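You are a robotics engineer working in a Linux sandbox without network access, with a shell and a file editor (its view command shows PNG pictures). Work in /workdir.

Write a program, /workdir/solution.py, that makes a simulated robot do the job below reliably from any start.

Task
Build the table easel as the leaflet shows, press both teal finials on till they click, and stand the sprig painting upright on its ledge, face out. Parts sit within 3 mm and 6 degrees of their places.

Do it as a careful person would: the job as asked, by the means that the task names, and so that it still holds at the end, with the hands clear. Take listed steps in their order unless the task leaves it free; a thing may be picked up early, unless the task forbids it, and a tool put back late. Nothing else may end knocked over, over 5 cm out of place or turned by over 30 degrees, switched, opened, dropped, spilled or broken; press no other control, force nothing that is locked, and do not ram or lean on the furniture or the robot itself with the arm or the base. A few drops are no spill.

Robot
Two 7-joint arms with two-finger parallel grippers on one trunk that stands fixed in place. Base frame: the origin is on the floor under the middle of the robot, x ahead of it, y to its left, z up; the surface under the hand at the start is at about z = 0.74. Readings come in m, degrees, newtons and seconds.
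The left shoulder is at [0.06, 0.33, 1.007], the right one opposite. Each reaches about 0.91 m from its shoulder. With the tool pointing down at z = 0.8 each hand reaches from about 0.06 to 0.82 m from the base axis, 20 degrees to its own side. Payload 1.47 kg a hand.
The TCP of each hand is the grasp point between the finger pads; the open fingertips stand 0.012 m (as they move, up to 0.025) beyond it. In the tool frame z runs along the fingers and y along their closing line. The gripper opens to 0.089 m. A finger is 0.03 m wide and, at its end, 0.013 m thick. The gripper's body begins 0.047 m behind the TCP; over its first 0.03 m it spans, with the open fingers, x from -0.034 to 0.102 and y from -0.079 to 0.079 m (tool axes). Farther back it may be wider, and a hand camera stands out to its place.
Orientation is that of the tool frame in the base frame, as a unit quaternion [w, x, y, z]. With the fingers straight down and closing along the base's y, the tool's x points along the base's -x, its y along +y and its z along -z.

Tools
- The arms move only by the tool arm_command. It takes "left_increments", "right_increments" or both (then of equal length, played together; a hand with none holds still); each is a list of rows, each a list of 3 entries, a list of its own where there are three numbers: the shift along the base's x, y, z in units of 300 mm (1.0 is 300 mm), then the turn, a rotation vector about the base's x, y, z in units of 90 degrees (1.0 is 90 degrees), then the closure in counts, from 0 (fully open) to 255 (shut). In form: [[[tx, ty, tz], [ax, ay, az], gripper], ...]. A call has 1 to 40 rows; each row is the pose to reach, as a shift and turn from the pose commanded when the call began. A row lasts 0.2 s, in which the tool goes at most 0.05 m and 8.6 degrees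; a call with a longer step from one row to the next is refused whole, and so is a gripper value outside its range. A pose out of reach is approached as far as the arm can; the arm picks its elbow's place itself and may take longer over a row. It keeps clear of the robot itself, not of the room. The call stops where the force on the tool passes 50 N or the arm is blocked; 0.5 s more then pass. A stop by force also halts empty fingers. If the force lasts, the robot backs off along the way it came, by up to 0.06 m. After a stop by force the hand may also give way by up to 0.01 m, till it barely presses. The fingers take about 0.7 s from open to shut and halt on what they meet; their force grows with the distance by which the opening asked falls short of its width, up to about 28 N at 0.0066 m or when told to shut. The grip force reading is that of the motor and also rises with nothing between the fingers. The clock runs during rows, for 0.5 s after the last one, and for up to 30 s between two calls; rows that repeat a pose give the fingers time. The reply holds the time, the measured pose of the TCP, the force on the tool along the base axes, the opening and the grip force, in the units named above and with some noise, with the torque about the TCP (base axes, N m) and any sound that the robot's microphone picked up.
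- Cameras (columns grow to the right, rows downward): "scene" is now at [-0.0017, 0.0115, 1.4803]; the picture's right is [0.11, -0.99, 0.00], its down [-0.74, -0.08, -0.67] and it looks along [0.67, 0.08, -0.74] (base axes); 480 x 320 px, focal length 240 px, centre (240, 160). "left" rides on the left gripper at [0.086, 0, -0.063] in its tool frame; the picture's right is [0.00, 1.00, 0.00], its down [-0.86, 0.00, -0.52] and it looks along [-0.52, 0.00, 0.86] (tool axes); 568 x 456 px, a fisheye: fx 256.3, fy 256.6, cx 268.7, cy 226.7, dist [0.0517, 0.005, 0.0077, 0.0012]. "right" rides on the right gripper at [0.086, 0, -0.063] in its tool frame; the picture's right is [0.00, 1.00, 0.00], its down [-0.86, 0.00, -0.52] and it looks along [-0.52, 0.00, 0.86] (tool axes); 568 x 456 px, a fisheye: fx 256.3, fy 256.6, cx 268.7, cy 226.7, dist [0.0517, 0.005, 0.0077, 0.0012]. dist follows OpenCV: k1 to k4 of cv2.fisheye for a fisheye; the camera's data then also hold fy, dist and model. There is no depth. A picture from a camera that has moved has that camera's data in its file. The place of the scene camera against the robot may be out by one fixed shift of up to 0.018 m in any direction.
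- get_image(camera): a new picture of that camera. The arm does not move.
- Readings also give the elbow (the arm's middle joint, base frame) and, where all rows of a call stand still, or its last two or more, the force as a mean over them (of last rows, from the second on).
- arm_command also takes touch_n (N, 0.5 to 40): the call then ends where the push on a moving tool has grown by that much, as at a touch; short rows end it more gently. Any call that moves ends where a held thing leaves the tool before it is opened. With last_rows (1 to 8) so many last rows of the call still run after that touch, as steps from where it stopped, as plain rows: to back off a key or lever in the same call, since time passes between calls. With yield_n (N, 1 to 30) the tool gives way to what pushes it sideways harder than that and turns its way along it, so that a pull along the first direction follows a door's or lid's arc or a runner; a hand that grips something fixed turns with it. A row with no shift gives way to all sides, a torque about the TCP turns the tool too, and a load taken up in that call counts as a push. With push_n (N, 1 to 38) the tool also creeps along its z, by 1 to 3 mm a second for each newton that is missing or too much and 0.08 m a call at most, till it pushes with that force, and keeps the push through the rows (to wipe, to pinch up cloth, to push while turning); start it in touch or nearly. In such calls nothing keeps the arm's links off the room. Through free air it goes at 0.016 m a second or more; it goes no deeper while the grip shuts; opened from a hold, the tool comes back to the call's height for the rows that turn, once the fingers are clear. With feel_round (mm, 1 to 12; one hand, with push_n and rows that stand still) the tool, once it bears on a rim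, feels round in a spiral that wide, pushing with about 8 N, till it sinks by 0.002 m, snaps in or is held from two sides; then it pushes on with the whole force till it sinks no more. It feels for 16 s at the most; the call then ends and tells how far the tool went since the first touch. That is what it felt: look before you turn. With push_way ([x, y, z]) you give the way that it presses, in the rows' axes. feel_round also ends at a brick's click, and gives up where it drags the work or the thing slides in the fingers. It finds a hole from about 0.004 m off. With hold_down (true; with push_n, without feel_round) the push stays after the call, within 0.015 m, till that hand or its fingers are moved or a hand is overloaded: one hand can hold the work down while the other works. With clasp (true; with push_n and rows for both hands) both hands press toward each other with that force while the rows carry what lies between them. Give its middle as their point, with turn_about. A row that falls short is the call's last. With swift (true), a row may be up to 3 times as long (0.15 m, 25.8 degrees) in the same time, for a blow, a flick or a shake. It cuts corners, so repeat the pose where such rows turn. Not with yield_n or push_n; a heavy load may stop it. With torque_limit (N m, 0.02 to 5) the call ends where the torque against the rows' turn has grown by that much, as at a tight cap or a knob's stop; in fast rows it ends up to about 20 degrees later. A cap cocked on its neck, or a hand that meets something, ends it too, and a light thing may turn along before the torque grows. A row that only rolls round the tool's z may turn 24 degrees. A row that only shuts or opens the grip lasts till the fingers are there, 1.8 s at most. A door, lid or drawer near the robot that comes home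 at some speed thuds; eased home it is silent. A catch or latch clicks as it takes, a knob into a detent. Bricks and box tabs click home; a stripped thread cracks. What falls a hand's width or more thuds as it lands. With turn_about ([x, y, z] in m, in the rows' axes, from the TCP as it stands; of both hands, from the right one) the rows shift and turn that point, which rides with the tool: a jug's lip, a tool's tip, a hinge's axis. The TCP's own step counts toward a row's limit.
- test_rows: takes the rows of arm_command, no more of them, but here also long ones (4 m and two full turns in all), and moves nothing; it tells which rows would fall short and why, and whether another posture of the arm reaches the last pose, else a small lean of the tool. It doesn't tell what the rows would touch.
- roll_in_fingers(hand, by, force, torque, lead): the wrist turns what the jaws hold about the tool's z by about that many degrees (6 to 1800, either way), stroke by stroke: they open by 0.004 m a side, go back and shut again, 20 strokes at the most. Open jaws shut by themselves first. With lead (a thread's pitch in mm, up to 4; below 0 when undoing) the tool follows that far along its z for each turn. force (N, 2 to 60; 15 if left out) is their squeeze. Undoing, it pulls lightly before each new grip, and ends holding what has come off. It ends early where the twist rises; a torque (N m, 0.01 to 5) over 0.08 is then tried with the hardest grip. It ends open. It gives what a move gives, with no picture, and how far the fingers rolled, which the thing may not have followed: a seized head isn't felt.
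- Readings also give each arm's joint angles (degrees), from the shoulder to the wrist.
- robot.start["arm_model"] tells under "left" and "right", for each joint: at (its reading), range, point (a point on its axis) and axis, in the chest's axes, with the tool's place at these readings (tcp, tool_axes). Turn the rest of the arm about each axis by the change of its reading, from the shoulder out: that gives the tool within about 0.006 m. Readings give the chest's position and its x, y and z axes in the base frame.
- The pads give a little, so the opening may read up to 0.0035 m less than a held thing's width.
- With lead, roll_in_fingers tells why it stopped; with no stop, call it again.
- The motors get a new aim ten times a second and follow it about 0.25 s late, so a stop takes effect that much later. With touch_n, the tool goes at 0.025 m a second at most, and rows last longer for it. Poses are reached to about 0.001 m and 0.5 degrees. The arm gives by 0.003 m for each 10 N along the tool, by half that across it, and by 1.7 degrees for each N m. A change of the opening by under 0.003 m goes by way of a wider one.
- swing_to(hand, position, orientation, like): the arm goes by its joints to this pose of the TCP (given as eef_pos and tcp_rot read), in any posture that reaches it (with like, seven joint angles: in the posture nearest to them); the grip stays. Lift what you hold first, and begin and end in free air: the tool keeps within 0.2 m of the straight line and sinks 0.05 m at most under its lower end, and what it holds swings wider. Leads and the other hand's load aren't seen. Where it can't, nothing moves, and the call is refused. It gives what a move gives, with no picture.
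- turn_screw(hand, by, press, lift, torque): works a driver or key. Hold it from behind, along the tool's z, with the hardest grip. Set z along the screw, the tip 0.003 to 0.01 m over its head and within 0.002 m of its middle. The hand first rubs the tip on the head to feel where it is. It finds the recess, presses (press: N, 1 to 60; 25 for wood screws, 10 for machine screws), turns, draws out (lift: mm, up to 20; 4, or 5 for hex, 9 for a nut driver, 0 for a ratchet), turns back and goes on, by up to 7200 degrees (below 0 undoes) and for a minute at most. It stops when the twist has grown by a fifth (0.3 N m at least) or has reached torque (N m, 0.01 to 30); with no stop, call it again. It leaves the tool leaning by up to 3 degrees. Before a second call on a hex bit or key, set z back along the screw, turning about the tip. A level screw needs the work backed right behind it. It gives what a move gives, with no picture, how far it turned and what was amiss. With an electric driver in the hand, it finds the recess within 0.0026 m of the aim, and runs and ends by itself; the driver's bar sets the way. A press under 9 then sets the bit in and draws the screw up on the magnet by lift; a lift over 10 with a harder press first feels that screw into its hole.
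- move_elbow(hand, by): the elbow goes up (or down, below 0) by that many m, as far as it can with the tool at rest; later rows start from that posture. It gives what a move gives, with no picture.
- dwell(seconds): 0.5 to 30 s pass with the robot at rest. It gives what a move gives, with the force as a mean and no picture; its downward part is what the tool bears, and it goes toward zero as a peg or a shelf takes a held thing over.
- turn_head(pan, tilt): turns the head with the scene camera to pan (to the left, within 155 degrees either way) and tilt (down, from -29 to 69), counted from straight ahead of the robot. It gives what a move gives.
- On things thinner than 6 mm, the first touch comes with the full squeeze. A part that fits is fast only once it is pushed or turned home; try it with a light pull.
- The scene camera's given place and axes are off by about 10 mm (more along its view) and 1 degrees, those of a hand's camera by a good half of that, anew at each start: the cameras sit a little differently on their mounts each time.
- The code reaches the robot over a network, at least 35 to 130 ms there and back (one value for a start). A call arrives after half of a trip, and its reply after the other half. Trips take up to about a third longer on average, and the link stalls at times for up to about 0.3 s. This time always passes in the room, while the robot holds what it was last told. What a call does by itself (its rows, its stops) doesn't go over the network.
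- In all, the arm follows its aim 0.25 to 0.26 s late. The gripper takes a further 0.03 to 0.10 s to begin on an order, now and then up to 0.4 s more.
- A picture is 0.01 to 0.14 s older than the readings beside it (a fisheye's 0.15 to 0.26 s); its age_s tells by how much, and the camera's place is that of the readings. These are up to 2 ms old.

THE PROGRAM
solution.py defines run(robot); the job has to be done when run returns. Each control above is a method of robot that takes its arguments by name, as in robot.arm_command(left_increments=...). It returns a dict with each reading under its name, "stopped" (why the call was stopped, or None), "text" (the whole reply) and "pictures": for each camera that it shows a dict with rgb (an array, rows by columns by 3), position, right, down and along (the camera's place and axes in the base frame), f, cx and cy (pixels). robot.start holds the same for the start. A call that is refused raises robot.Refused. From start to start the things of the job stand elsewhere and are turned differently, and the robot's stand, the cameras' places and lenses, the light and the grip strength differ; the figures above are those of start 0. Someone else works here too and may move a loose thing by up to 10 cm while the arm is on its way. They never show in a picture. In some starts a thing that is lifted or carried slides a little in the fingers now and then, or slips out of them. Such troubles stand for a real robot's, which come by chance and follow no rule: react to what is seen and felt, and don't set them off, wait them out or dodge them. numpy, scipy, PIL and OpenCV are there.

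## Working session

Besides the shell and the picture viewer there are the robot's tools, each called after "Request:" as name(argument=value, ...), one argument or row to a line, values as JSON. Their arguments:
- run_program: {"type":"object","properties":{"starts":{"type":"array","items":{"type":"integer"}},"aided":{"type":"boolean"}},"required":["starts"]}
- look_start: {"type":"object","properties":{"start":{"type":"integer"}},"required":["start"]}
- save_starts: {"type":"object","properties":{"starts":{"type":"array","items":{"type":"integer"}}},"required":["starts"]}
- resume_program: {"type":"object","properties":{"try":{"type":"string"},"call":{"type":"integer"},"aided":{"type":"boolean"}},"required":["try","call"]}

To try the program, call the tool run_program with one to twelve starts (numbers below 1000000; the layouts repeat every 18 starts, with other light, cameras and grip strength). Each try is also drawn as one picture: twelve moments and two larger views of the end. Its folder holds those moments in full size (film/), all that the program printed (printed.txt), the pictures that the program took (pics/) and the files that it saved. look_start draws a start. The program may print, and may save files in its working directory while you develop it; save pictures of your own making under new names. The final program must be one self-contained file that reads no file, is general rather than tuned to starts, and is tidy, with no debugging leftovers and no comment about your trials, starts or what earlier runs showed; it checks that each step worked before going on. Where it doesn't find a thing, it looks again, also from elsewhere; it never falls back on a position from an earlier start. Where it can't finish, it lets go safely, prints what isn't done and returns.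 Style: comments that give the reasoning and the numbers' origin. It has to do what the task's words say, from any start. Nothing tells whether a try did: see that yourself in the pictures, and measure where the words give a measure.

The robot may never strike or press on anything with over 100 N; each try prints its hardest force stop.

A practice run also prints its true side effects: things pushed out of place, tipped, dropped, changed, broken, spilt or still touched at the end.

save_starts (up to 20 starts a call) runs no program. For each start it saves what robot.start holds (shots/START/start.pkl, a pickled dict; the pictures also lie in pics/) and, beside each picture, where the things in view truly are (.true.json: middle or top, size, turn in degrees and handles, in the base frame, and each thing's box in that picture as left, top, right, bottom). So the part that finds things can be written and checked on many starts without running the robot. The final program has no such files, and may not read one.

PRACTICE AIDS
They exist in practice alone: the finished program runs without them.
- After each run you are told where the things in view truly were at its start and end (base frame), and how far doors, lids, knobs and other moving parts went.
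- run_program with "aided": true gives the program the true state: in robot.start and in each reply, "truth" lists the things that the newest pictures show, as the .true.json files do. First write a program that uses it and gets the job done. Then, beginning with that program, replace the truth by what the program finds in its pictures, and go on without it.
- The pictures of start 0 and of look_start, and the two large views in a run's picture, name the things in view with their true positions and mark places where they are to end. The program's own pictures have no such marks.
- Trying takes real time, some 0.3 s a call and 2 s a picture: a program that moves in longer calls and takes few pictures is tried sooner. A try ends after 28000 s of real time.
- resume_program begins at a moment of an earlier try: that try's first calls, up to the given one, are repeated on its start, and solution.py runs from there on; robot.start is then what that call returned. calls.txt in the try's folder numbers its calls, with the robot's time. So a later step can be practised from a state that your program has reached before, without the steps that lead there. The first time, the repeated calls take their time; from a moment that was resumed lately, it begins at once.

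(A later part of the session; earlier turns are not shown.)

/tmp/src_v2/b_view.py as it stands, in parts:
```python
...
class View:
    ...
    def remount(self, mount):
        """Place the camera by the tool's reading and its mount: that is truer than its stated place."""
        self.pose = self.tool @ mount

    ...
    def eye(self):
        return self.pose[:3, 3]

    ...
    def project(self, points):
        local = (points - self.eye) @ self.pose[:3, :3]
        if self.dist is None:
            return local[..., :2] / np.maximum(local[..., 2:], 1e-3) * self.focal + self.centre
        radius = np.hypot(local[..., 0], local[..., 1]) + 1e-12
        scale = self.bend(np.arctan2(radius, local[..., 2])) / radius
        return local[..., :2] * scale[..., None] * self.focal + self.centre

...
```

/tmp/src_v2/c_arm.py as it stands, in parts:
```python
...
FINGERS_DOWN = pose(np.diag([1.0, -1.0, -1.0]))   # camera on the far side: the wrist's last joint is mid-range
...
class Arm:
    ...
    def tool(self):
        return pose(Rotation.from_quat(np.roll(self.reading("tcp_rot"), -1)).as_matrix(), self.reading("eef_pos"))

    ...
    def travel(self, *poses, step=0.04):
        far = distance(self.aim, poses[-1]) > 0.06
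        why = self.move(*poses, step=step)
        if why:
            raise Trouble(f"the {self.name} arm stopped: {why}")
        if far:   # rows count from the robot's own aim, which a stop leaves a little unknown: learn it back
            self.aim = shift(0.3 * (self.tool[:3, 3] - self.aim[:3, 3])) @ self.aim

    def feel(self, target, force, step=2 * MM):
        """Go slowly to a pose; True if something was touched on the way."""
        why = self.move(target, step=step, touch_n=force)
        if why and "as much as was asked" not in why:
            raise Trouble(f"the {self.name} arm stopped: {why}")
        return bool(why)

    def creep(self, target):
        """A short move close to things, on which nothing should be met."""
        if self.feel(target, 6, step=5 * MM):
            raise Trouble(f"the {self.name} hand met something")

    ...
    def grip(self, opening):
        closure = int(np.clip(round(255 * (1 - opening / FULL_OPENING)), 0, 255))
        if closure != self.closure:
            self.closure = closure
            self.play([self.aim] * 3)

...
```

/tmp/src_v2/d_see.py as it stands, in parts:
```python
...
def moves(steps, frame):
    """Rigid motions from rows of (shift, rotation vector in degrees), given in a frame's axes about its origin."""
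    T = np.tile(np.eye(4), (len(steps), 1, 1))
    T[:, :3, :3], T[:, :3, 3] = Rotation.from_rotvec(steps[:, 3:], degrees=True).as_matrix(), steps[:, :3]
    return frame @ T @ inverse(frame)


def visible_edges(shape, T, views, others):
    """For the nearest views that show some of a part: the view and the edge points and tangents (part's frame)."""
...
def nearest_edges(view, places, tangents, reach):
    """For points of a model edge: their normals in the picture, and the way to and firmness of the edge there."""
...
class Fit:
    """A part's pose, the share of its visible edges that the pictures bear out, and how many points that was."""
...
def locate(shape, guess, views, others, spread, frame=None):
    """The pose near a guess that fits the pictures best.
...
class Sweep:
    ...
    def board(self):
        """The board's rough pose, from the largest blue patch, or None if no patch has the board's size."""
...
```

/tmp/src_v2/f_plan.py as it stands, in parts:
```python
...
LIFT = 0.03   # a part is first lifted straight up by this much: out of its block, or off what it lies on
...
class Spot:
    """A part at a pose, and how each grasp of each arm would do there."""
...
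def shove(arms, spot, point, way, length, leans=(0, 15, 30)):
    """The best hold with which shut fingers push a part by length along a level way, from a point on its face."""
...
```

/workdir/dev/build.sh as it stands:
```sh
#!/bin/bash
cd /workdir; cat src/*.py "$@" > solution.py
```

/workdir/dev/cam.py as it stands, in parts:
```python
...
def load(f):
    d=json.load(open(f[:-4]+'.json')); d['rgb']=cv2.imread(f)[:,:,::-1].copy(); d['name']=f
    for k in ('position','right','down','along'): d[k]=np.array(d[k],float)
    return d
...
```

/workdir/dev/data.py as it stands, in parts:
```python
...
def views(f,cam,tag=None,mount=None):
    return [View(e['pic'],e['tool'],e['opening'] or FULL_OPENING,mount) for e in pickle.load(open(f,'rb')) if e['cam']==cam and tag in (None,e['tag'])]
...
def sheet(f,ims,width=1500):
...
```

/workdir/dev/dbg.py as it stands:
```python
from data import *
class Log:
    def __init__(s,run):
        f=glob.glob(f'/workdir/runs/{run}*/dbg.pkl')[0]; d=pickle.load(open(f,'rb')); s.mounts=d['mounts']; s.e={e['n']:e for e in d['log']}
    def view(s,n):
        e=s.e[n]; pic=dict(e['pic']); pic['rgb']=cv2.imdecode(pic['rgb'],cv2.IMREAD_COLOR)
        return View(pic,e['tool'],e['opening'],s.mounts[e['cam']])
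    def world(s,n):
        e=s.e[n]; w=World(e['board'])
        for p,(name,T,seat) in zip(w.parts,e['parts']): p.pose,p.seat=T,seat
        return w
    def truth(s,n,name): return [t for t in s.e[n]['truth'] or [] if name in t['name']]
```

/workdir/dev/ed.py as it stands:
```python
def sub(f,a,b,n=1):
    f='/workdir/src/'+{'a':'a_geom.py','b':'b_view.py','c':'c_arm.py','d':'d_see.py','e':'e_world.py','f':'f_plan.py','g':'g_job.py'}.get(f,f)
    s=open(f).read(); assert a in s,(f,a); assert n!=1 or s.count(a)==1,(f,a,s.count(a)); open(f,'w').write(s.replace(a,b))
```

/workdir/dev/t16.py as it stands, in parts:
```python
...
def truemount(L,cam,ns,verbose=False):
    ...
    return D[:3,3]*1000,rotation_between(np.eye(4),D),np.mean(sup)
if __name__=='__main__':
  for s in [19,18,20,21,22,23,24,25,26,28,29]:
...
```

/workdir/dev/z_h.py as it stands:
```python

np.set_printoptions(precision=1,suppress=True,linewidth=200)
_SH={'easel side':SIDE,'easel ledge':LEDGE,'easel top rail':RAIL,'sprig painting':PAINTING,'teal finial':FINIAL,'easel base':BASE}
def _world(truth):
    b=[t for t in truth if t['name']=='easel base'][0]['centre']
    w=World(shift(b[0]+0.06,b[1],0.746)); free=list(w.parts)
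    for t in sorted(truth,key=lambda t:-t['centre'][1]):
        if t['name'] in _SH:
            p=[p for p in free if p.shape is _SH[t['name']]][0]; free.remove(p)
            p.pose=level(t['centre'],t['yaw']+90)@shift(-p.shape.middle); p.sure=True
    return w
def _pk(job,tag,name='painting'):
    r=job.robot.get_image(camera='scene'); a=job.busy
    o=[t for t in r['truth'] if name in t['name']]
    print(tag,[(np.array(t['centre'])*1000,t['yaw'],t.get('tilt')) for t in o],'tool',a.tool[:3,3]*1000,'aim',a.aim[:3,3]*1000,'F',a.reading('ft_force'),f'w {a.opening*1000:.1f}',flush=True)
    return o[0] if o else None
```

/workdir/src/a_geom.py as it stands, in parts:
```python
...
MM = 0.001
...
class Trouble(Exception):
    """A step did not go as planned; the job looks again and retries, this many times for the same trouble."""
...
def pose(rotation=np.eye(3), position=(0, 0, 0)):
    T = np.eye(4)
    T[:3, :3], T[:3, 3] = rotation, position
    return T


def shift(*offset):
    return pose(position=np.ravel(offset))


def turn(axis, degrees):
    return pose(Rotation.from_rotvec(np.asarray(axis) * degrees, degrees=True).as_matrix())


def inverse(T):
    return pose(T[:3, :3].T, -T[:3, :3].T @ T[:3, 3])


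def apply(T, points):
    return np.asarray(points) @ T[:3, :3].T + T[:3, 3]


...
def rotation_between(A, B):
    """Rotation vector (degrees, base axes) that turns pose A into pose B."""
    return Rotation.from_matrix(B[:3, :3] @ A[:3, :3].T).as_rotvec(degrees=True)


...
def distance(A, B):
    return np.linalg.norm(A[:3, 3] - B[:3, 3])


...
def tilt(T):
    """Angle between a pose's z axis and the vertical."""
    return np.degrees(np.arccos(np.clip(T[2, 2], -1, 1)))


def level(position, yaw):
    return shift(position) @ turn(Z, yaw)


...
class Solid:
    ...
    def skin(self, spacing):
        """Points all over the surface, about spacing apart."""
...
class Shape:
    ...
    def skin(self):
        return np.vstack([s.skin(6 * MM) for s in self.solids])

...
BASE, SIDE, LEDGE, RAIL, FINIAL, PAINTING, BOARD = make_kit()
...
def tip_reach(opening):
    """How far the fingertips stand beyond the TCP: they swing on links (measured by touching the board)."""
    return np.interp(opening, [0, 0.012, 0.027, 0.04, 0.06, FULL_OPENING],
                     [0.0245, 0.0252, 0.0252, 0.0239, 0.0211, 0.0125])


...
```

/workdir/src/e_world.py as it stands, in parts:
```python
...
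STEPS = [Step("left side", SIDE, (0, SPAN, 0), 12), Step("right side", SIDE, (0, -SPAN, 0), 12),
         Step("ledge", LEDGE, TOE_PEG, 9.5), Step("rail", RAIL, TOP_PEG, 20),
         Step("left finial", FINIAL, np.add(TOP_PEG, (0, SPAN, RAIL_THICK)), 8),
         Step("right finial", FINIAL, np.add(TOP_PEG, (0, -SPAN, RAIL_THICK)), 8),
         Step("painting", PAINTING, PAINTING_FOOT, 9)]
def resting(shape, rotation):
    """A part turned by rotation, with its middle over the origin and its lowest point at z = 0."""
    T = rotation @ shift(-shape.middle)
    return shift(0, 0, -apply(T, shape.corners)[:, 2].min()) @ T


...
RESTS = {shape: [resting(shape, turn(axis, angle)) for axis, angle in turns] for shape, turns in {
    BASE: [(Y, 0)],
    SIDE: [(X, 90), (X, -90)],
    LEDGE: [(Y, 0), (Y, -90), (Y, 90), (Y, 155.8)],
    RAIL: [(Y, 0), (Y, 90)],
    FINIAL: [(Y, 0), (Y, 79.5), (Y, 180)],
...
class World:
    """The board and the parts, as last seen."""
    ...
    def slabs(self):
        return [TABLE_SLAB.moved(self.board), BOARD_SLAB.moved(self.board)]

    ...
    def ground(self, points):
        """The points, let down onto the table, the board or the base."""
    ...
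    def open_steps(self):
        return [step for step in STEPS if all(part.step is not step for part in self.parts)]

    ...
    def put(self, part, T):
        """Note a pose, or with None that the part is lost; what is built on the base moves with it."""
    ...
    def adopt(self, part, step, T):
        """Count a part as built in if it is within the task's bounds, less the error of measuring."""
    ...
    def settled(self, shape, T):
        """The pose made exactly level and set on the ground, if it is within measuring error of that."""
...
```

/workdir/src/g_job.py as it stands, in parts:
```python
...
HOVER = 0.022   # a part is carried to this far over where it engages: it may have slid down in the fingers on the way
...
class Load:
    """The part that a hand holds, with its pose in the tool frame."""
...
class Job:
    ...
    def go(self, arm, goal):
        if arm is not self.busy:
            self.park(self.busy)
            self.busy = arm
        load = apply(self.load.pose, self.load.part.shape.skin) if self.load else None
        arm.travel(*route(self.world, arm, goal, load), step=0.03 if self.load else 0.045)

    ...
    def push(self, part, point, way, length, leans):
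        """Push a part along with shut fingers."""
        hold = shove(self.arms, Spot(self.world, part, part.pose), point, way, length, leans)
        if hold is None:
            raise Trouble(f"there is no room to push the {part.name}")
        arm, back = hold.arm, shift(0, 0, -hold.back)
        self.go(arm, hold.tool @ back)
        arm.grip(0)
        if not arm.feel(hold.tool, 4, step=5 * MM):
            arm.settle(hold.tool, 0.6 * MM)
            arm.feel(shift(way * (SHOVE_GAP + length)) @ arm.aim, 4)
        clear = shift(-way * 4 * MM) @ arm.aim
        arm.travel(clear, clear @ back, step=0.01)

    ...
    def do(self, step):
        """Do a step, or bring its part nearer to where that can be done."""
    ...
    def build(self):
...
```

Request:
resume_program(
  try="028_start1",
  call=18,
  aided=true,
)

```text
start 1: the program crashed; ended at 69 s after 15 calls; force stops 0; side effects: te board is still touched; picture: runs/029_start1/film.png
truly, at the start (base frame, m): easel side middle [0.531, 0.29, 0.841], turned -90.0 degrees; easel side middle [0.532, -0.09, 0.841], turned -90.0 degrees; easel ledge middle [0.68, 0.302, 0.756], turned 34.0 degrees; easel top rail middle [0.7, 0.168, 0.752], turned -94.0 degrees; sprig painting middle [0.667, -0.18, 0.801], turned -90.0 degrees; teal finial middle [0.471, 0.228, 0.757], turned 158.0 degrees; teal finial middle [0.724, -0.005, 0.757], turned -130.0 degrees; easel base middle [0.532, 0.1, 0.755], turned -90.0 degrees; blue project board middle [0.592, 0.1, 0.754], turned -90.0 degrees
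truly, at the end (base frame, m): easel side middle [0.531, 0.29, 0.841], turned -90.0 degrees; easel side middle [0.532, -0.09, 0.841], turned -90.0 degrees; easel ledge middle [0.68, 0.302, 0.756], turned 34.0 degrees; easel top rail middle [0.7, 0.168, 0.752], turned -94.0 degrees; sprig painting middle [0.601, -0.201, 0.763], turned -89.0 degrees; teal finial middle [0.471, 0.228, 0.757], turned 158.0 degrees; teal finial middle [0.724, -0.005, 0.757], turned -130.0 degrees; blue project board middle [0.592, 0.1, 0.754], turned -90.0 degrees; easel base middle [0.532, 0.1, 0.755], turned -90.0 degrees; table easel leaflet middle [0.862, 0.1, 0.873], turned -90.0 degrees
start [(array([ 599., -201.,  763.]), -90.0, 13)] tool [ 562.1 -198.8  929.9] aim [ 562.1 -198.8  929.9] F [-0.4 -0.1 -0.3] w 60.0
True
touch [(array([ 599., -201.,  763.]), -90.0, 13)] tool [ 583.4 -202.3  792.1] aim [ 584.2 -201.4  792.1] F [-0.3 -0.8  1.2] w 49.8
None
dragged [(array([ 599., -201.,  763.]), -90.0, 13)] tool [ 544.  -212.8  783.2] aim [ 544.  -212.8  783.2] F [ 0.3 -0.3  4.2] w 50.4
None
turned [(array([ 600., -204.,  773.]), -86.0, 19)] tool [ 543.8 -243.3  778.9] aim [ 543.8 -243.3  778.9] F [0.2 0.7 2.5] w 50.6
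off [(array([ 601., -201.,  763.]), -89.0, 13)] tool [ 543.2 -242.9  817. ] aim [ 543.8 -243.3  818.9] F [-0.4 -0.2 -0.6] w 49.8
Traceback (most recent call last):
  File "solution.py", line 1941, in run
    a.travel(shift(0,0,0.04)@T); a.creep(T); _pk(job,'beside')
                                 ~~~~~~~^^^
  File "solution.py", line 618, in creep
    raise Trouble(f"the {self.name} hand met something")
<run_path>.Trouble: the right hand met something
```

```bash
cd /workdir; cat > dev/z_x.py <<'E'
def run(robot):
    job=Job(robot); a=job.busy=job.arms[1]; a.closure=83
    t=_pk(job,'start'); c=np.array(t['centre'])
    def at(p,yaw): return level(p,yaw)@FINGERS_DOWN
    a.grip(0)
    a.travel(at((c[0]+0.075,c[1],0.93),0)); a.travel(at((c[0]+0.075,c[1],0.771+0.0245),0)); a.travel(shift(-0.075,0,0)@a.aim,step=0.004)
    a.travel(shift(0,0,0.04)@a.aim); t=_pk(job,'pushed off'); c=np.array(t['centre'])
    a.travel(at((c[0],c[1],0.815),0)); a.grip(0.05); a.feel(shift(0,0,-0.05)@a.aim,3); _pk(job,'touch')
    a.travel(shift(0,0,0.7580+tip_reach(0.05)-0.0015-a.tool[2,3])@a.aim,step=0.002); _pk(job,'pressed')
    a.travel(shift(-0.015,0,0)@a.aim,step=0.004); _pk(job,'dragged')
    a.travel(shift(0,0,0.04)@a.aim); t=_pk(job,'off'); c=np.array(t['centre']); yaw=t['yaw']+90
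    F=level((c[0],c[1],0.746),yaw); a.grip(0)
    for slope in (0.4,):
        T=F@shift(-0.051-0.015-0.006,0,0.002+tip_reach(0))@FINGERS_DOWN
        a.travel(shift(0,0,0.04)@T); a.creep(T); _pk(job,'beside')
        for k in range(3):
            d=np.array([0.008,0,0.008*slope*(k>0)]); a.travel(shift(F[:3,:3]@d)@a.aim,step=0.002); t=_pk(job,f'push {slope} {k}')
        a.travel(shift(0,0,0.04)@a.aim); t=_pk(job,'off'); c=np.array(t['centre']); F=level((c[0],c[1],0.746),t['yaw']+90)
E
dev/build.sh dev/z_h.py dev/z_x.py
```

```text
(no output)
```

Request:
resume_program(
  try="028_start1",
  call=18,
  aided=true,
)

```text
start 1: the program ran to its end; ended at 82 s after 29 calls; force stops 0; side effects: none; picture: runs/030_start1/film.png
truly, at the start (base frame, m): easel side middle [0.531, 0.29, 0.841], turned -90.0 degrees; easel side middle [0.532, -0.09, 0.841], turned -90.0 degrees; easel ledge middle [0.68, 0.302, 0.756], turned 34.0 degrees; easel top rail middle [0.7, 0.168, 0.752], turned -94.0 degrees; sprig painting middle [0.667, -0.18, 0.801], turned -90.0 degrees; teal finial middle [0.471, 0.228, 0.757], turned 158.0 degrees; teal finial middle [0.724, -0.005, 0.757], turned -130.0 degrees; easel base middle [0.532, 0.1, 0.755], turned -90.0 degrees; blue project board middle [0.592, 0.1, 0.754], turned -90.0 degrees
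truly, at the end (base frame, m): easel side middle [0.535, 0.29, 0.841], turned -89.0 degrees; easel side middle [0.54, -0.09, 0.841], turned -89.0 degrees; easel ledge middle [0.683, 0.304, 0.756], turned 35.0 degrees; easel top rail middle [0.705, 0.17, 0.752], turned -93.0 degrees; sprig painting middle [0.604, -0.2, 0.752], turned -89.0 degrees; teal finial middle [0.475, 0.227, 0.757], turned 159.0 degrees; teal finial middle [0.731, -0.002, 0.757], turned -130.0 degrees; easel base middle [0.538, 0.1, 0.755], turned -89.0 degrees; blue project board middle [0.599, 0.101, 0.754], turned -89.0 degrees; table easel leaflet middle [0.862, 0.1, 0.873], turned -90.0 degrees
start [(array([ 599., -201.,  763.]), -90.0, 13)] tool [ 562.1 -198.8  929.9] aim [ 562.1 -198.8  929.9] F [-0.4 -0.1 -0.3] w 60.0
pushed off [(array([ 596., -201.,  752.]), -90.0, 0)] tool [ 597.2 -201.2  836.1] aim [ 598.9 -201.6  836. ] F [ 0.4  0.2 -0.2] w 0.3
touch [(array([ 596., -201.,  752.]), -90.0, 0)] tool [ 594.8 -201.2  780.6] aim [ 596.  -201.   780.6] F [-0.4  0.4  1.6] w 50.3
pressed [(array([ 596., -201.,  752.]), -90.0, 0)] tool [ 596.  -200.8  780.6] aim [ 596. -201.  779.] F [-0.8 -0.6  3.6] w 50.7
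dragged [(array([ 596., -201.,  752.]), -90.0, 0)] tool [ 580.9 -201.4  780.6] aim [ 581. -201.  779.] F [2.4 0.5 3.6] w 50.7
off [(array([ 596., -201.,  752.]), -90.0, 0)] tool [ 580.8 -200.2  818.7] aim [ 581. -201.  819.] F [ 0.1 -0.3  0. ] w 50.5
beside [(array([ 596., -201.,  752.]), -90.0, 0)] tool [ 523.  -201.3  772.5] aim [ 524.  -201.   772.5] F [0.4 0.5 0.2] w 0.0
push 0.4 0 [(array([ 596., -201.,  752.]), -90.0, 0)] tool [ 530.2 -201.3  772.7] aim [ 532.  -201.   772.5] F [0.1 0.4 1. ] w 0.0
push 0.4 1 [(array([ 600., -200.,  752.]), -90.0, 0)] tool [ 534.3 -201.2  773.7] aim [ 540.  -201.   775.7] F [-8.4 -1.8 -0.5] w 0.0
push 0.4 2 [(array([ 607., -200.,  754.]), -89.0, 2)] tool [ 541.7 -201.2  776.1] aim [ 548.  -201.   778.9] F [-7.5 -0.4 -1.2] w 0.0
off [(array([ 604., -200.,  752.]), -89.0, 0)] tool [ 546.1 -200.1  819.7] aim [ 548.  -201.   818.9] F [-1.4  0.2 -0.3] w 0.0
```

```bash
cd /workdir
cat > dev/dry.py <<'E'
"""planner coverage without the simulator"""
from data import *
import json, lib_sol as S, collections
SH={'easel side':SIDE,'easel ledge':LEDGE,'easel top rail':RAIL,'sprig painting':PAINTING,'teal finial':FINIAL,'easel base':BASE}
def layout(i):
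    th={}
    for f in glob.glob(f'/workdir/shots/{i}/pics/*.true.json'):
        for t in json.load(open(f))['things']: th[t['name'],tuple(t['centre'])]=t
    th=list(th.values()); p=[t for t in th if 'painting' in t['name']][0]['centre']
    w=World(shift(p[0]-0.075,p[1]+0.28,0.746)); w.base.pose=w.board@w.base.home; free=w.parts[1:]
    for t in sorted(th,key=lambda t:-t['centre'][1]):
        if t['name'] in SH and 'base' not in t['name']:
            q=[p for p in free if p.shape is SH[t['name']]][0]; free.remove(q); q.pose=level(t['centre'],t['yaw']+90)@shift(-q.shape.middle); q.sure=True
    return w
def heightmap(w,part):
    solids=w.solids(part)
    def h(P):
        z=w.ground(P)[:,2]
        for s in solids:
            m=((P[:,:2]>s.low[:2])&(P[:,:2]<s.high[:2])).all(1)
            if m.any():
                n=s.planes; num=-(P[m,:2]@n[:,:2].T+n[:,3]); up=n[:,2]>1e-6; dn=n[:,2]<-1e-6; fl=~up&~dn
                top=(num[:,up]/n[up,2]).min(1); bot=(num[:,dn]/n[dn,2]).max(1); ok=(top>=bot)&(num[:,fl]>=0).all(1)
                zz=z[m]; zz[ok]=np.maximum(zz[ok],top[ok]); z[m]=zz
        return z
    return h
def drop(w,part,T):
    """settle from pose T: lowest middle over small tilts"""
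    h=heightmap(w,part); sk=np.vstack([s.skin(3*MM) for s in part.shape.solids]); com=sk.mean(0); c=apply(T,com)
    def at(a):
        P=shift(c)@turn(np.r_[a,0],1)@shift(-c)@T; pts=apply(P,sk); return shift(0,0,(h(pts)-pts[:,2]).max())@P
    a=np.zeros(2); best=apply(at(a),com)[2]
    for step in (4,2,1,.4):
        for _ in range(10):
            o=[(apply(at(a+step*np.array([np.cos(k),np.sin(k)])),com)[2],k) for k in np.arange(12)*np.pi/6]; z,k=min(o)
            if z>best-1e-5: break
            best=z; a=a+step*np.array([np.cos(k),np.sin(k)])
    P=at(a); return P if np.linalg.norm(a)<30 and apply(P,com)[2]<0.746+0.036 else None
class R:
    class Refused(Exception): pass
class Dry(Job):
    def __init__(s,w):
        r=R(); r.start=pickle.load(open('/workdir/shots/0/start.pkl','rb')); Job.__init__(s,r); s.world=w; s.log=[]
        for a in s.arms:
            a.aim=a.rest; a.travel=(lambda *p,a=a,**k:setattr(a,'aim',p[-1])); a.grip=(lambda o,a=a:s.readings.__setitem__(a.name+'_width',o)); a.look=lambda:None
    def park(s,arm): arm.aim=arm.rest
    def straighten(s,arm): pass
    def grasp(s,part,hold):
        s.go(hold.arm,hold.tool@shift(0,0,-hold.back)); hold.arm.aim=hold.tool; hold.arm.grip(hold.grasp.width)
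        s.world.put(part,None); s.load=Load(part,hold); part.held=True; s.log.append(f'pick{180-tilt(hold.tool):.0f}')
    def pick(s,part,hold): s.grasp(part,hold); hold.arm.aim=shift(0,0,LIFT)@hold.arm.aim
    def lower(s,give,entry,on_base):
        s.go(give.arm,shift(0,0,entry+HOVER)@give.tool); give.arm.aim=give.tool; s.log.append(f'put{180-tilt(give.tool):.0f}'); return give
    def release(s,o,back):
        s.load.part.held=False; s.load=None; s.busy.grip(o); s.busy.aim=s.busy.aim@shift(0,0,-back)
    def press(s,step): pass
    def tip_back(s): pass
    def audit(s): pass
    def find(s,part): part.pose=s.true; part.sure=True
World.follow=lambda *a:True; World.review=lambda *a,**k:True
def setup(i,k):
    w=layout(i)
    for step in STEPS[:k+1]:
        goal=w.base.pose@step.final; p=min((p for p in w.parts if p.shape is step.shape and p.step is None),key=lambda p:distance(p.pose,goal))
        if step is not STEPS[k]: w.adopt(p,step,goal)
    return w,p,goal
def case(i,k,seed):
    rng=np.random.default_rng([i,k,seed]); w,p,goal=setup(i,k)
    for _ in range(200):
        a,b=apply(p.pose,p.shape.middle),apply(goal,p.shape.middle); c=a+(b-a)*rng.random()+rng.normal(size=3)*(0.06 if p.shape is not LEDGE else 0.035)
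        if apply(inverse(w.board),c)[0]<-0.17 or apply(inverse(w.board),c)[0]>0.15: continue
        rests=RESTS[p.shape] if p.shape is not PAINTING else [resting(PAINTING,turn(Y,a)) for a in (90,-90)]
        T=drop(w,p,level(c,rng.random()*360 if p.shape is not PAINTING else rng.normal()*15)@rests[rng.integers(len(rests))])
        if T is not None and not(p.shape is FINIAL and w.settled(FINIAL,T) is T): p.pose=w.settled(p.shape,T); p.sure=True; return w,p
def plot(w,size=1.0,extra=()):
    im=np.full((int(460*size),int(900*size),3),255,np.uint8)
    def px(P): q=apply(inverse(w.board),P); return np.c_[450-q[:,1]*1000,230-q[:,0]*1000]*size
    for sol,col in [(w.slabs()[1],(200,220,255))]+[(s,(150,150,150)) for s in BOARD.at(w.board)[:-1]]+[(s,(180,120,60) if p.seat is not None or p is w.base else (220,40,40)) for p in w.parts if p.pose is not None for s in p.shape.at(p.pose)]+[(s,(0,160,0)) for s in extra]:
        hull=cv2.convexHull(px(sol.corners).astype(np.int32)); cv2.fillPoly(im,[hull],col); cv2.polylines(im,[hull],True,(0,0,0))
    return im
def attempt(w,p,k):
    j=Dry(w)
    def push(part,point,way,length,leans,**kw):
        hold=shove(j.arms,Spot(w,part,part.pose),point,way,length,leans)
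        if hold is None: raise Trouble('no room to push')
        j.go(hold.arm,hold.tool@shift(0,0,-hold.back)); j.log.append('push')
        if j.toppling:
            c=apply(part.pose,part.shape.middle); T=shift(c+way*length)@turn(np.cross(Z,way),90)@shift(-c)@part.pose
        else: T=shift(way*length)@part.pose
        T=drop(w,part,T)
        if T is None: raise Trouble('ends high')
        j.true=w.settled(part.shape,T)
    j.push=push; j.toppling=False; top=j.topple
    def topple(part):
        j.toppling=True
        try: top(part)
        finally: j.toppling=False
    j.topple=topple
    try:
        for _ in range(7):
            j.do(STEPS[k])
            if STEPS[k] not in w.open_steps(): return 'ok',j.log
        return 'loop',j.log
    except Trouble as t: return str(t),j.log
if __name__=='__main__':
    ks=[int(c) for c in sys.argv[1]]; seeds=range(int(sys.argv[2])); ims=[]
    for k in ks:
        C=collections.Counter(); t0=time.time()
        for i in range(18):
            for seed in seeds:
                c=case(i,k,seed)
                if c is None: continue
                w,p=c; im=plot(w,0.4); T=p.pose; t1=time.time(); r,log=attempt(w,p,k); C[r if r!='ok' else 'ok '+''.join(x[1] for x in log if x[:3]!='put')]+=1
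                if r!='ok':
                    print(' ',k,i,seed,r,log,(apply(T,p.shape.middle)*1000).round(),f'tilt {tilt(T):.0f} {time.time()-t1:.0f}s',flush=True); cv2.putText(im,f'{k} {i} {seed} t{tilt(T):.0f}',(2,14),0,0.5,(0,0,0)); ims.append(im)
        print(STEPS[k].name,dict(C),f'{time.time()-t0:.0f}s',flush=True)
    if ims: sheet('/tmp/dry%s.png'%sys.argv[1],ims[:24])
E
cd dev; (timeout 550 python dry.py 01 1 > /tmp/o1 2>&1 & sleep 2; timeout 550 python dry.py 2345 1 > /tmp/o2 2>&1; wait); cat /tmp/o1 /tmp/o2
```

```text
  0 0 0 the side cannot be taken where it lies [] [574. 234. 756.] tilt 96 2s
  0 1 0 the side cannot be taken where it lies [] [581. 235. 764.] tilt 101 2s
  0 2 0 the side cannot be taken where it lies [] [450. 277. 774.] tilt 80 2s
left side {'the side cannot be taken where it lies': 3, 'ok i': 14, 'ok ii': 1} 33s
  1 2 0 the side cannot be taken where it lies [] [544. -17. 762.] tilt 89 2s
  1 9 0 the side cannot be taken where it lies [] [387. -33. 766.] tilt 92 2s
  1 10 0 the side cannot be taken where it lies [] [532.  -6. 770.] tilt 90 2s
  1 11 0 the side cannot be taken where it lies [] [482. -20. 756.] tilt 95 1s
  1 13 0 the side cannot be taken where it lies [] [ 473. -148.  762.] tilt 84 1s
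right side {'ok iii': 4, 'ok ii': 5, 'the side cannot be taken where it lies': 5, 'ok i': 4} 53s
  2 6 0 no room to push [] [398.  80. 774.] tilt 85 0s
  2 9 0 ends high ['push'] [462. 142. 770.] tilt 158 2s
  2 10 0 ends high ['push'] [616. 251. 760.] tilt 90 1s
  2 14 0 ends high ['push'] [629.  99. 774.] tilt 96 2s
  2 16 0 the ledge cannot be taken where it lies ['push', 'push'] [575. 271. 753.] tilt 156 2s
  2 17 0 ends high ['push'] [560. 264. 777.] tilt 91 1s
ledge {'ok i': 4, 'ok ui': 4, 'ok uui': 2, 'no room to push': 1, 'ok uuii': 1, 'ends high': 4, 'ok ii': 1, 'the ledge cannot be taken where it lies': 1} 51s
  3 0 0 no room to push [] [648. 123. 774.] tilt 90 0s
  3 1 0 no room to push [] [708.  95. 759.] tilt 102 0s
  3 5 0 no room to push [] [602. -30. 770.] tilt 83 0s
  3 8 0 no room to push [] [491.  51. 776.] tilt 90 0s
  3 9 0 no room to push [] [566.  -4. 758.] tilt 90 0s
  3 11 0 ends high ['push'] [499. 103. 774.] tilt 91 1s
  3 14 0 no room to push [] [695.  55. 758.] tilt 90 0s
  3 17 0 no room to push [] [732.  67. 758.] tilt 90 0s
rail {'no room to push': 7, 'ok ui': 4, 'ok i': 6, 'ends high': 1} 38s
  4 0 0 the finial cannot be taken where it lies [] [664.  49. 758.] tilt 0 14s
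  4 1 0 the finial cannot be taken where it lies [] [476. 216. 758.] tilt 180 2s
  4 2 0 the finial cannot be taken where it lies [] [485. 246. 757.] tilt 80 3s
  4 5 0 the finial cannot be taken where it lies [] [ 546. -225.  757.] tilt 80 2s
  4 6 0 the finial cannot be taken where it lies [] [531.  95. 776.] tilt 180 2s
  4 7 0 the finial cannot be taken where it lies [] [664. 179. 757.] tilt 80 2s
  4 8 0 the finial cannot be taken where it lies [] [510. 168. 757.] tilt 80 2s
  4 9 0 the finial cannot be taken where it lies [] [449. 120. 757.] tilt 80 2s
  4 10 0 the finial cannot be taken where it lies [] [456. 120. 758.] tilt 180 2s
  4 11 0 the finial cannot be taken where it lies [] [409. 331. 758.] tilt 180 2s
  4 13 0 the finial cannot be taken where it lies [] [536.  42. 776.] tilt 180 2s
  4 14 0 the finial cannot be taken where it lies [] [616. 148. 758.] tilt 180 2s
  4 15 0 the finial cannot be taken where it lies [] [597. 104. 758.] tilt 180 2s
  4 17 0 the finial cannot be taken where it lies [] [470. 251. 758.] tilt 180 3s
left finial {'the finial cannot be taken where it lies': 14, 'ok i': 4} 57s
  5 0 0 the finial cannot be taken where it lies [] [669. 223. 758.] tilt 180 3s
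  5 1 0 the finial cannot be taken where it lies [] [637. 120. 758.] tilt 180 3s
  5 2 0 the finial cannot be taken where it lies [] [480.  48. 758.] tilt 180 3s
  5 3 0 the right arm has no clear way [] [ 715. -273.  758.] tilt 0 5s
  5 4 0 the finial cannot be taken where it lies [] [ 364. -239.  757.] tilt 80 3s
  5 5 0 the finial cannot be taken where it lies [] [508. 126. 758.] tilt 180 3s
  5 6 0 the finial cannot be taken where it lies [] [441. 207. 757.] tilt 80 2s
  5 9 0 the finial cannot be taken where it lies [] [401. -24. 758.] tilt 180 2s
  5 10 0 the finial cannot be taken where it lies [] [525.  36. 776.] tilt 180 2s
  5 12 0 the finial cannot be taken where it lies [] [414. -96. 758.] tilt 180 2s
  5 13 0 the left arm has no clear way ['pick36'] [496.  21. 776.] tilt 0 17s
  5 15 0 the finial cannot be taken where it lies [] [409.  42. 758.] tilt 180 2s
  5 16 0 the finial cannot be taken where it lies [] [650.  91. 758.] tilt 180 2s
  5 17 0 the finial cannot be taken where it lies [] [ 625. -130.  757.] tilt 80 2s
right finial {'the finial cannot be taken where it lies': 12, 'the right arm has no clear way': 1, 'ok i': 4, 'the left arm has no clear way': 1} 67s
```

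```bash
cd /workdir; grep -h "truth:" runs/024_start25/log.txt runs/024_start29/log.txt runs/024_start24/log.txt runs/023_start1/*.txt | grep -oE "finial \[[^]]*\] y\S+ t[0-9]+" | sort | uniq -c | grep -v "t0$"; grep -h "truth:" runs/024_start2[2489]/log.txt | grep -oE "(ledge|rail) \[[^]]*\] y\S+ t[0-9]+" | sort | uniq -c | grep -v "t0$"; grep -A12 "INJECT drop of finial" runs/024_start25/log.txt | cut -c1-160 | grep -v track
```

```text
      1 finial [498.  21.  11.] y-120 t76
      4 finial [526. -32. 757.] y-89 t180
      2 ledge [316. 127.   7.] y-175 t155
      4 rail [455. 100. 920.] y-90 t180
      1 rail [544. 115. 752.] y-102 t180
[1289s c236 p72] INJECT drop of finial at row 2/5 [391.4  10.4 834.3]
Trying again: injected drop.
[1297s c238 p72]   recover
[1297s c238 p72]   release
[1301s c240 p72]   audit
[1336s c247 p75]    truth: l side [532. 192. 843.] y-90 t0; l side [532. 108. 843.] y-90 t0;  ledge [500. 150. 796.] y-90 t0; p rail [557. 151. 920.] y90 t0; in
[1336s c247 p75]   find
```

View /tmp/dry01.png

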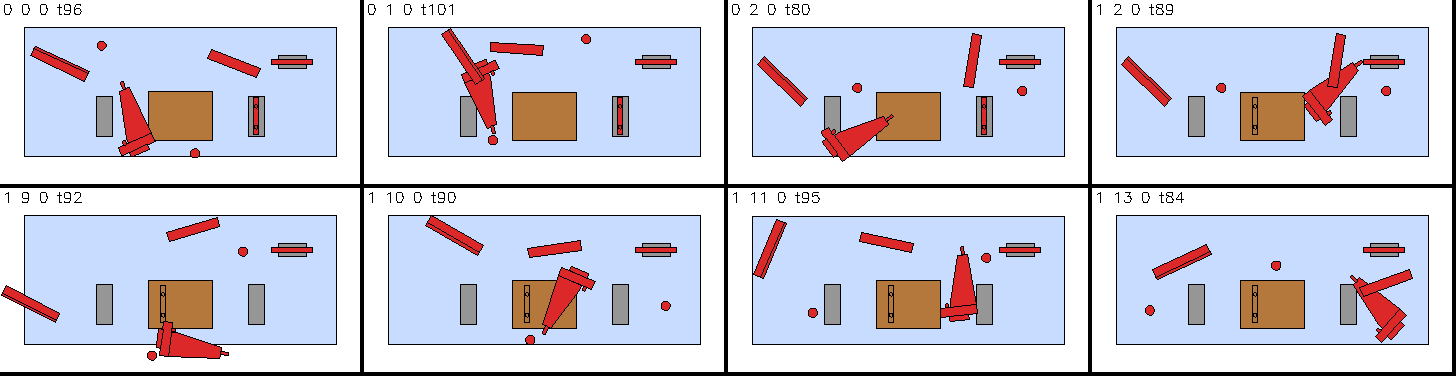

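```bash
cd /workdir; cat > /tmp/e2.py <<'E'
import sys; sys.path.insert(0,'/workdir/dev')
from ed import sub
sub('d','''def refine(shape, T, views, others, guess, spread, frame):''','''def edge_equations(view, T, points, tangents, reach, frames):
    """What lays a part's edge points on the picture's edges: weighted slopes (six for each frame in which
    the part could be moved) and ways in pixels, and how well each point is borne out already."""
    places, step = apply(T, points), np.repeat([0.1 * MM, 0.1], 3)
    normals, offset, firm = nearest_edges(view, places, tangents @ T[:3, :3].T, reach)
    nudged = np.array([apply(M, places) for frame in frames for M in moves(np.diag(step), frame)])
    slopes = ((view.project(nudged) - view.project(places)) * normals).sum(2).T / np.tile(step, len(frames))
    # Errors of neighbouring points go together, so each counts as if it were 1.2 pixels unsure.
    weight = np.sqrt(firm) / (1 + (offset / reach) ** 2) / 1.2
    return slopes * weight[:, None], offset * weight, firm * np.exp(-0.5 * (offset / 0.8) ** 2)


def refine(shape, T, views, others, guess, spread, frame):''')
sub('d','''        rows, wanted = [np.diag(1 / spread)], [-np.r_[change[:3, 3], rotation_between(np.eye(4), change)] / spread]
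        borne = []
        for view, points, tangents in edges:
            places = apply(T, points)
            normals, offset, firm = nearest_edges(view, places, tangents @ T[:3, :3].T, reach)
            nudged = [apply(M, places) for M in moves(np.diag(np.repeat([0.1 * MM, 0.1], 3)), frame)]
            slopes = ((view.project(np.array(nudged)) - view.project(places)) * normals).sum(2).T
            # Errors of neighbouring points go together, so each counts as if it were 1.2 pixels unsure.
            weight = np.sqrt(firm) / (1 + (offset / reach) ** 2) / 1.2
            rows.append(slopes / np.repeat([0.1 * MM, 0.1], 3) * weight[:, None])
            wanted.append(offset * weight)
            borne.append(firm * np.exp(-0.5 * (offset / 0.8) ** 2))
        T = moves(np.linalg.lstsq(np.vstack(rows), np.concatenate(wanted), rcond=None)[0][None], frame)[0] @ T
    borne = np.concatenate(borne)
    return Fit(T, borne.mean(), len(borne))
''','''        back = -np.r_[change[:3, 3], rotation_between(np.eye(4), change)] / spread
        slopes, ways, borne = map(np.concatenate, zip(*(edge_equations(view, T, points, tangents, reach, [frame])
                                                        for view, points, tangents in edges)))
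        step = np.linalg.lstsq(np.vstack([np.diag(1 / spread), slopes]), np.r_[back, ways], rcond=None)[0]
        T = moves(step[None], frame)[0] @ T
    return Fit(T, borne.mean(), len(borne))


def recalibrate(views, things, fixed):
    """A camera's mount, corrected together with the poses of things (shape, pose) that stand among fixed solids.

    The flat table leaves a shift of the camera and a turn of it hard to tell apart; tall parts do not.
    """
    spread = np.r_[2 * MM, 2 * MM, 2 * MM, 0.4, 0.4, 0.4, [2 * MM, 2 * MM, 0.5 * MM, 0.1, 0.1, 1] * len(things)]
    mount, total = inverse(views[0].tool) @ views[0].pose, np.zeros(len(spread))
    for reach in (2.5, 2.0, 1.5, 1.2, 0.8, 0.8):
        rows, ways = [np.diag(1 / spread)], [-total / spread]
        for i, (shape, T) in enumerate(things):
            others = fixed + [solid for other, P in things if P is not T for solid in other.at(P)]
            for view, points, tangents in visible_edges(shape, T, views, others):
                slopes, way, _ = edge_equations(view, T, points, tangents, reach, [view.pose, T])
                rows.append(np.hstack([-slopes[:, :6]] + [slopes[:, 6:] * (k == i) for k in range(len(things))]))
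                ways.append(way)
        step = np.linalg.lstsq(np.vstack(rows), np.concatenate(ways), rcond=None)[0]
        total, changes = total + step, moves(step.reshape(-1, 6), np.eye(4))
        mount, things = mount @ changes[0], [(shape, T @ M) for (shape, T), M in zip(things, changes[1:])]
        for view in views:
            view.remount(mount)
    return mount
''')
E
python /tmp/e2.py; cat > dev/t17.py <<'E'
from t16 import *
for s in [19,18,20,21,22,23,24,25,26,28,29]:
    L=Log(f'024_start{s}'); board=L.e[15]['board']; w=World(board); V={c:[L.view(n) for n in range(1,15) if L.e[n]['cam']==c] for c in ('left','right')}
    t0=time.time(); views=V['left']+V['right']; fixed=BOARD.at(board)
    fits=[(p.shape,locate(p.shape,board@p.home,views,fixed,(2,2,.5,.1,.1,1))) for p in w.parts if p.home is not None]
    things=[(sh,f.pose) for sh,f in fits if f.support>0.35]
    for cam in V:
        a=truemount(L,cam,range(1,15)); L.mounts[cam]=recalibrate(V[cam],things,fixed); b=truemount(L,cam,range(1,15))
        print(s,cam,a[0],a[1],'->',b[0],b[1])
    print('   ',np.array([f.support for _,f in fits]),np.array([locate(p.shape,board@p.home,views,fixed,(2,2,.5,.1,.1,1)).support for p in w.parts if p.home is not None]),f'{time.time()-t0:.0f}s')
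E
cd dev; python t17.py 2>&1 | grep -v -i warn
```

```text
  return _methods._mean(a, axis=axis, dtype=dtype,
  ret = ret.dtype.type(ret / rcount)
19 left [-2.07 -0.29  0.09] [0.05 0.24 0.28] -> [-0.25  0.27  0.24] [0.03 0.04 0.08]
19 right [-0.4  -0.98 -0.08] [-0.08  0.04  0.08] -> [ 0.43 -0.26 -0.12] [-0.03 -0.06  0.01]
    [0.8  0.48 0.78 0.81] [0.82 0.68 0.78 0.83] 10s
18 left [-0.32  0.87 -0.21] [ 0.14  0.05 -0.09] -> [ 0.07 -0.02 -0.27] [-0.09 -0.02 -0.06]
18 right [-1.09 -0.72  0.19] [-0.05  0.18  0.03] -> [ 0.18 -0.04 -0.11] [-0.05 -0.01  0.02]
    [0.84 0.75 0.66 0.73] [0.83 0.77 0.68 0.76] 9s
20 left [-0.19  0.73 -0.3 ] [ 0.08  0.01 -0.08] -> [0.14 0.76 0.16] [ 0.06 -0.01 -0.03]
20 right [-0.65 -0.56  0.17] [-0.02  0.1  -0.01] -> [-0.16 -0.39  0.07] [-0.08  0.04  0.  ]
    [0.81 0.76 0.72 0.79] [0.84 0.79 0.73 0.81] 9s
21 left [ 0.02  0.59 -0.33] [ 0.01 -0.01 -0.04] -> [-0.26  1.37 -0.4 ] [0.11 0.05 0.  ]
21 right [ 0.4   0.59 -0.87] [ 0.02 -0.04  0.01] -> [-0.    0.11 -0.41] [-0.09  0.02  0.02]
    [0.8  0.72 0.76 0.77] [0.8  0.72 0.76 0.76] 9s
22 left [-1.    0.47  0.18] [0.13 0.13 0.02] -> [0.17 0.55 0.01] [ 0.03 -0.05  0.04]
22 right [-0.99 -0.21  0.14] [ 0.02  0.15 -0.01] -> [0.14 0.16 0.19] [ 0.01  0.   -0.02]
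    [0.8  0.69 0.66 0.74] [0.84 0.73 0.71 0.79] 11s
23 left [-0.69 -0.08  1.17] [0.07 0.07 0.03] -> [0.27 0.49 0.04] [ 0.   -0.05  0.02]
23 right [-0.06  0.4  -0.85] [0.01 0.04 0.03] -> [ 0.25  0.08 -0.31] [-0.05 -0.01  0.01]
    [0.83 0.63 0.71 0.8 ] [0.85 0.76 0.75 0.82] 11s
24 left [-0.3   0.57  0.17] [ 0.08  0.04 -0.  ] -> [0.02 1.27 0.41] [ 0.13 -0.01 -0.02]
24 right [-1.64 -0.2  -0.12] [-0.09  0.25  0.07] -> [ 0.33 -0.24 -0.01] [-0.1  -0.03 -0.01]
    [0.82 0.67 0.73 0.77] [0.82 0.7  0.81 0.78] 8s
25 left [-1.02  0.77  0.13] [0.05 0.13 0.05] -> [-0.18  1.32 -0.19] [ 0.11  0.02 -0.02]
25 right [-0.29 -0.3  -0.03] [-0.05  0.08  0.02] -> [ 0.51  0.13 -0.25] [-0.05 -0.06 -0.02]
    [0.84 0.69 0.66 0.69] [0.84 0.75 0.68 0.69] 9s
26 left [-0.18 -0.26 -0.02] [-0.07  0.01 -0.11] -> [-0.29  0.72 -0.26] [ 0.    0.03 -0.06]
26 right [-0.04  0.64 -0.91] [0.02 0.   0.01] -> [ 0.03  0.12 -0.51] [-0.05  0.02  0.03]
    [0.82 0.76 0.76 0.68] [0.82 0.8  0.76 0.7 ] 9s
28 left [-0.61  0.89  0.97] [ 0.19  0.09 -0.05] -> [-0.1   0.73  0.38] [ 0.08  0.02 -0.03]
28 right [-0.17 -0.31  0.16] [-0.01  0.05 -0.08] -> [ 0.14 -0.32 -0.1 ] [-0.1  -0.01  0.03]
    [0.81 0.73 0.75 0.76] [0.82 0.75 0.76 0.77] 7s
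29 left [-0.57  1.49 -0.57] [0.24 0.07 0.01] -> [0.05 0.84 0.13] [ 0.09 -0.01 -0.02]
29 right [-0.94 -0.5  -0.07] [-0.06  0.13 -0.01] -> [-0.21 -0.15  0.14] [-0.06  0.07 -0.01]
    [0.78 0.68 0.64 0.68] [0.79 0.72 0.67 0.72] 7s
```

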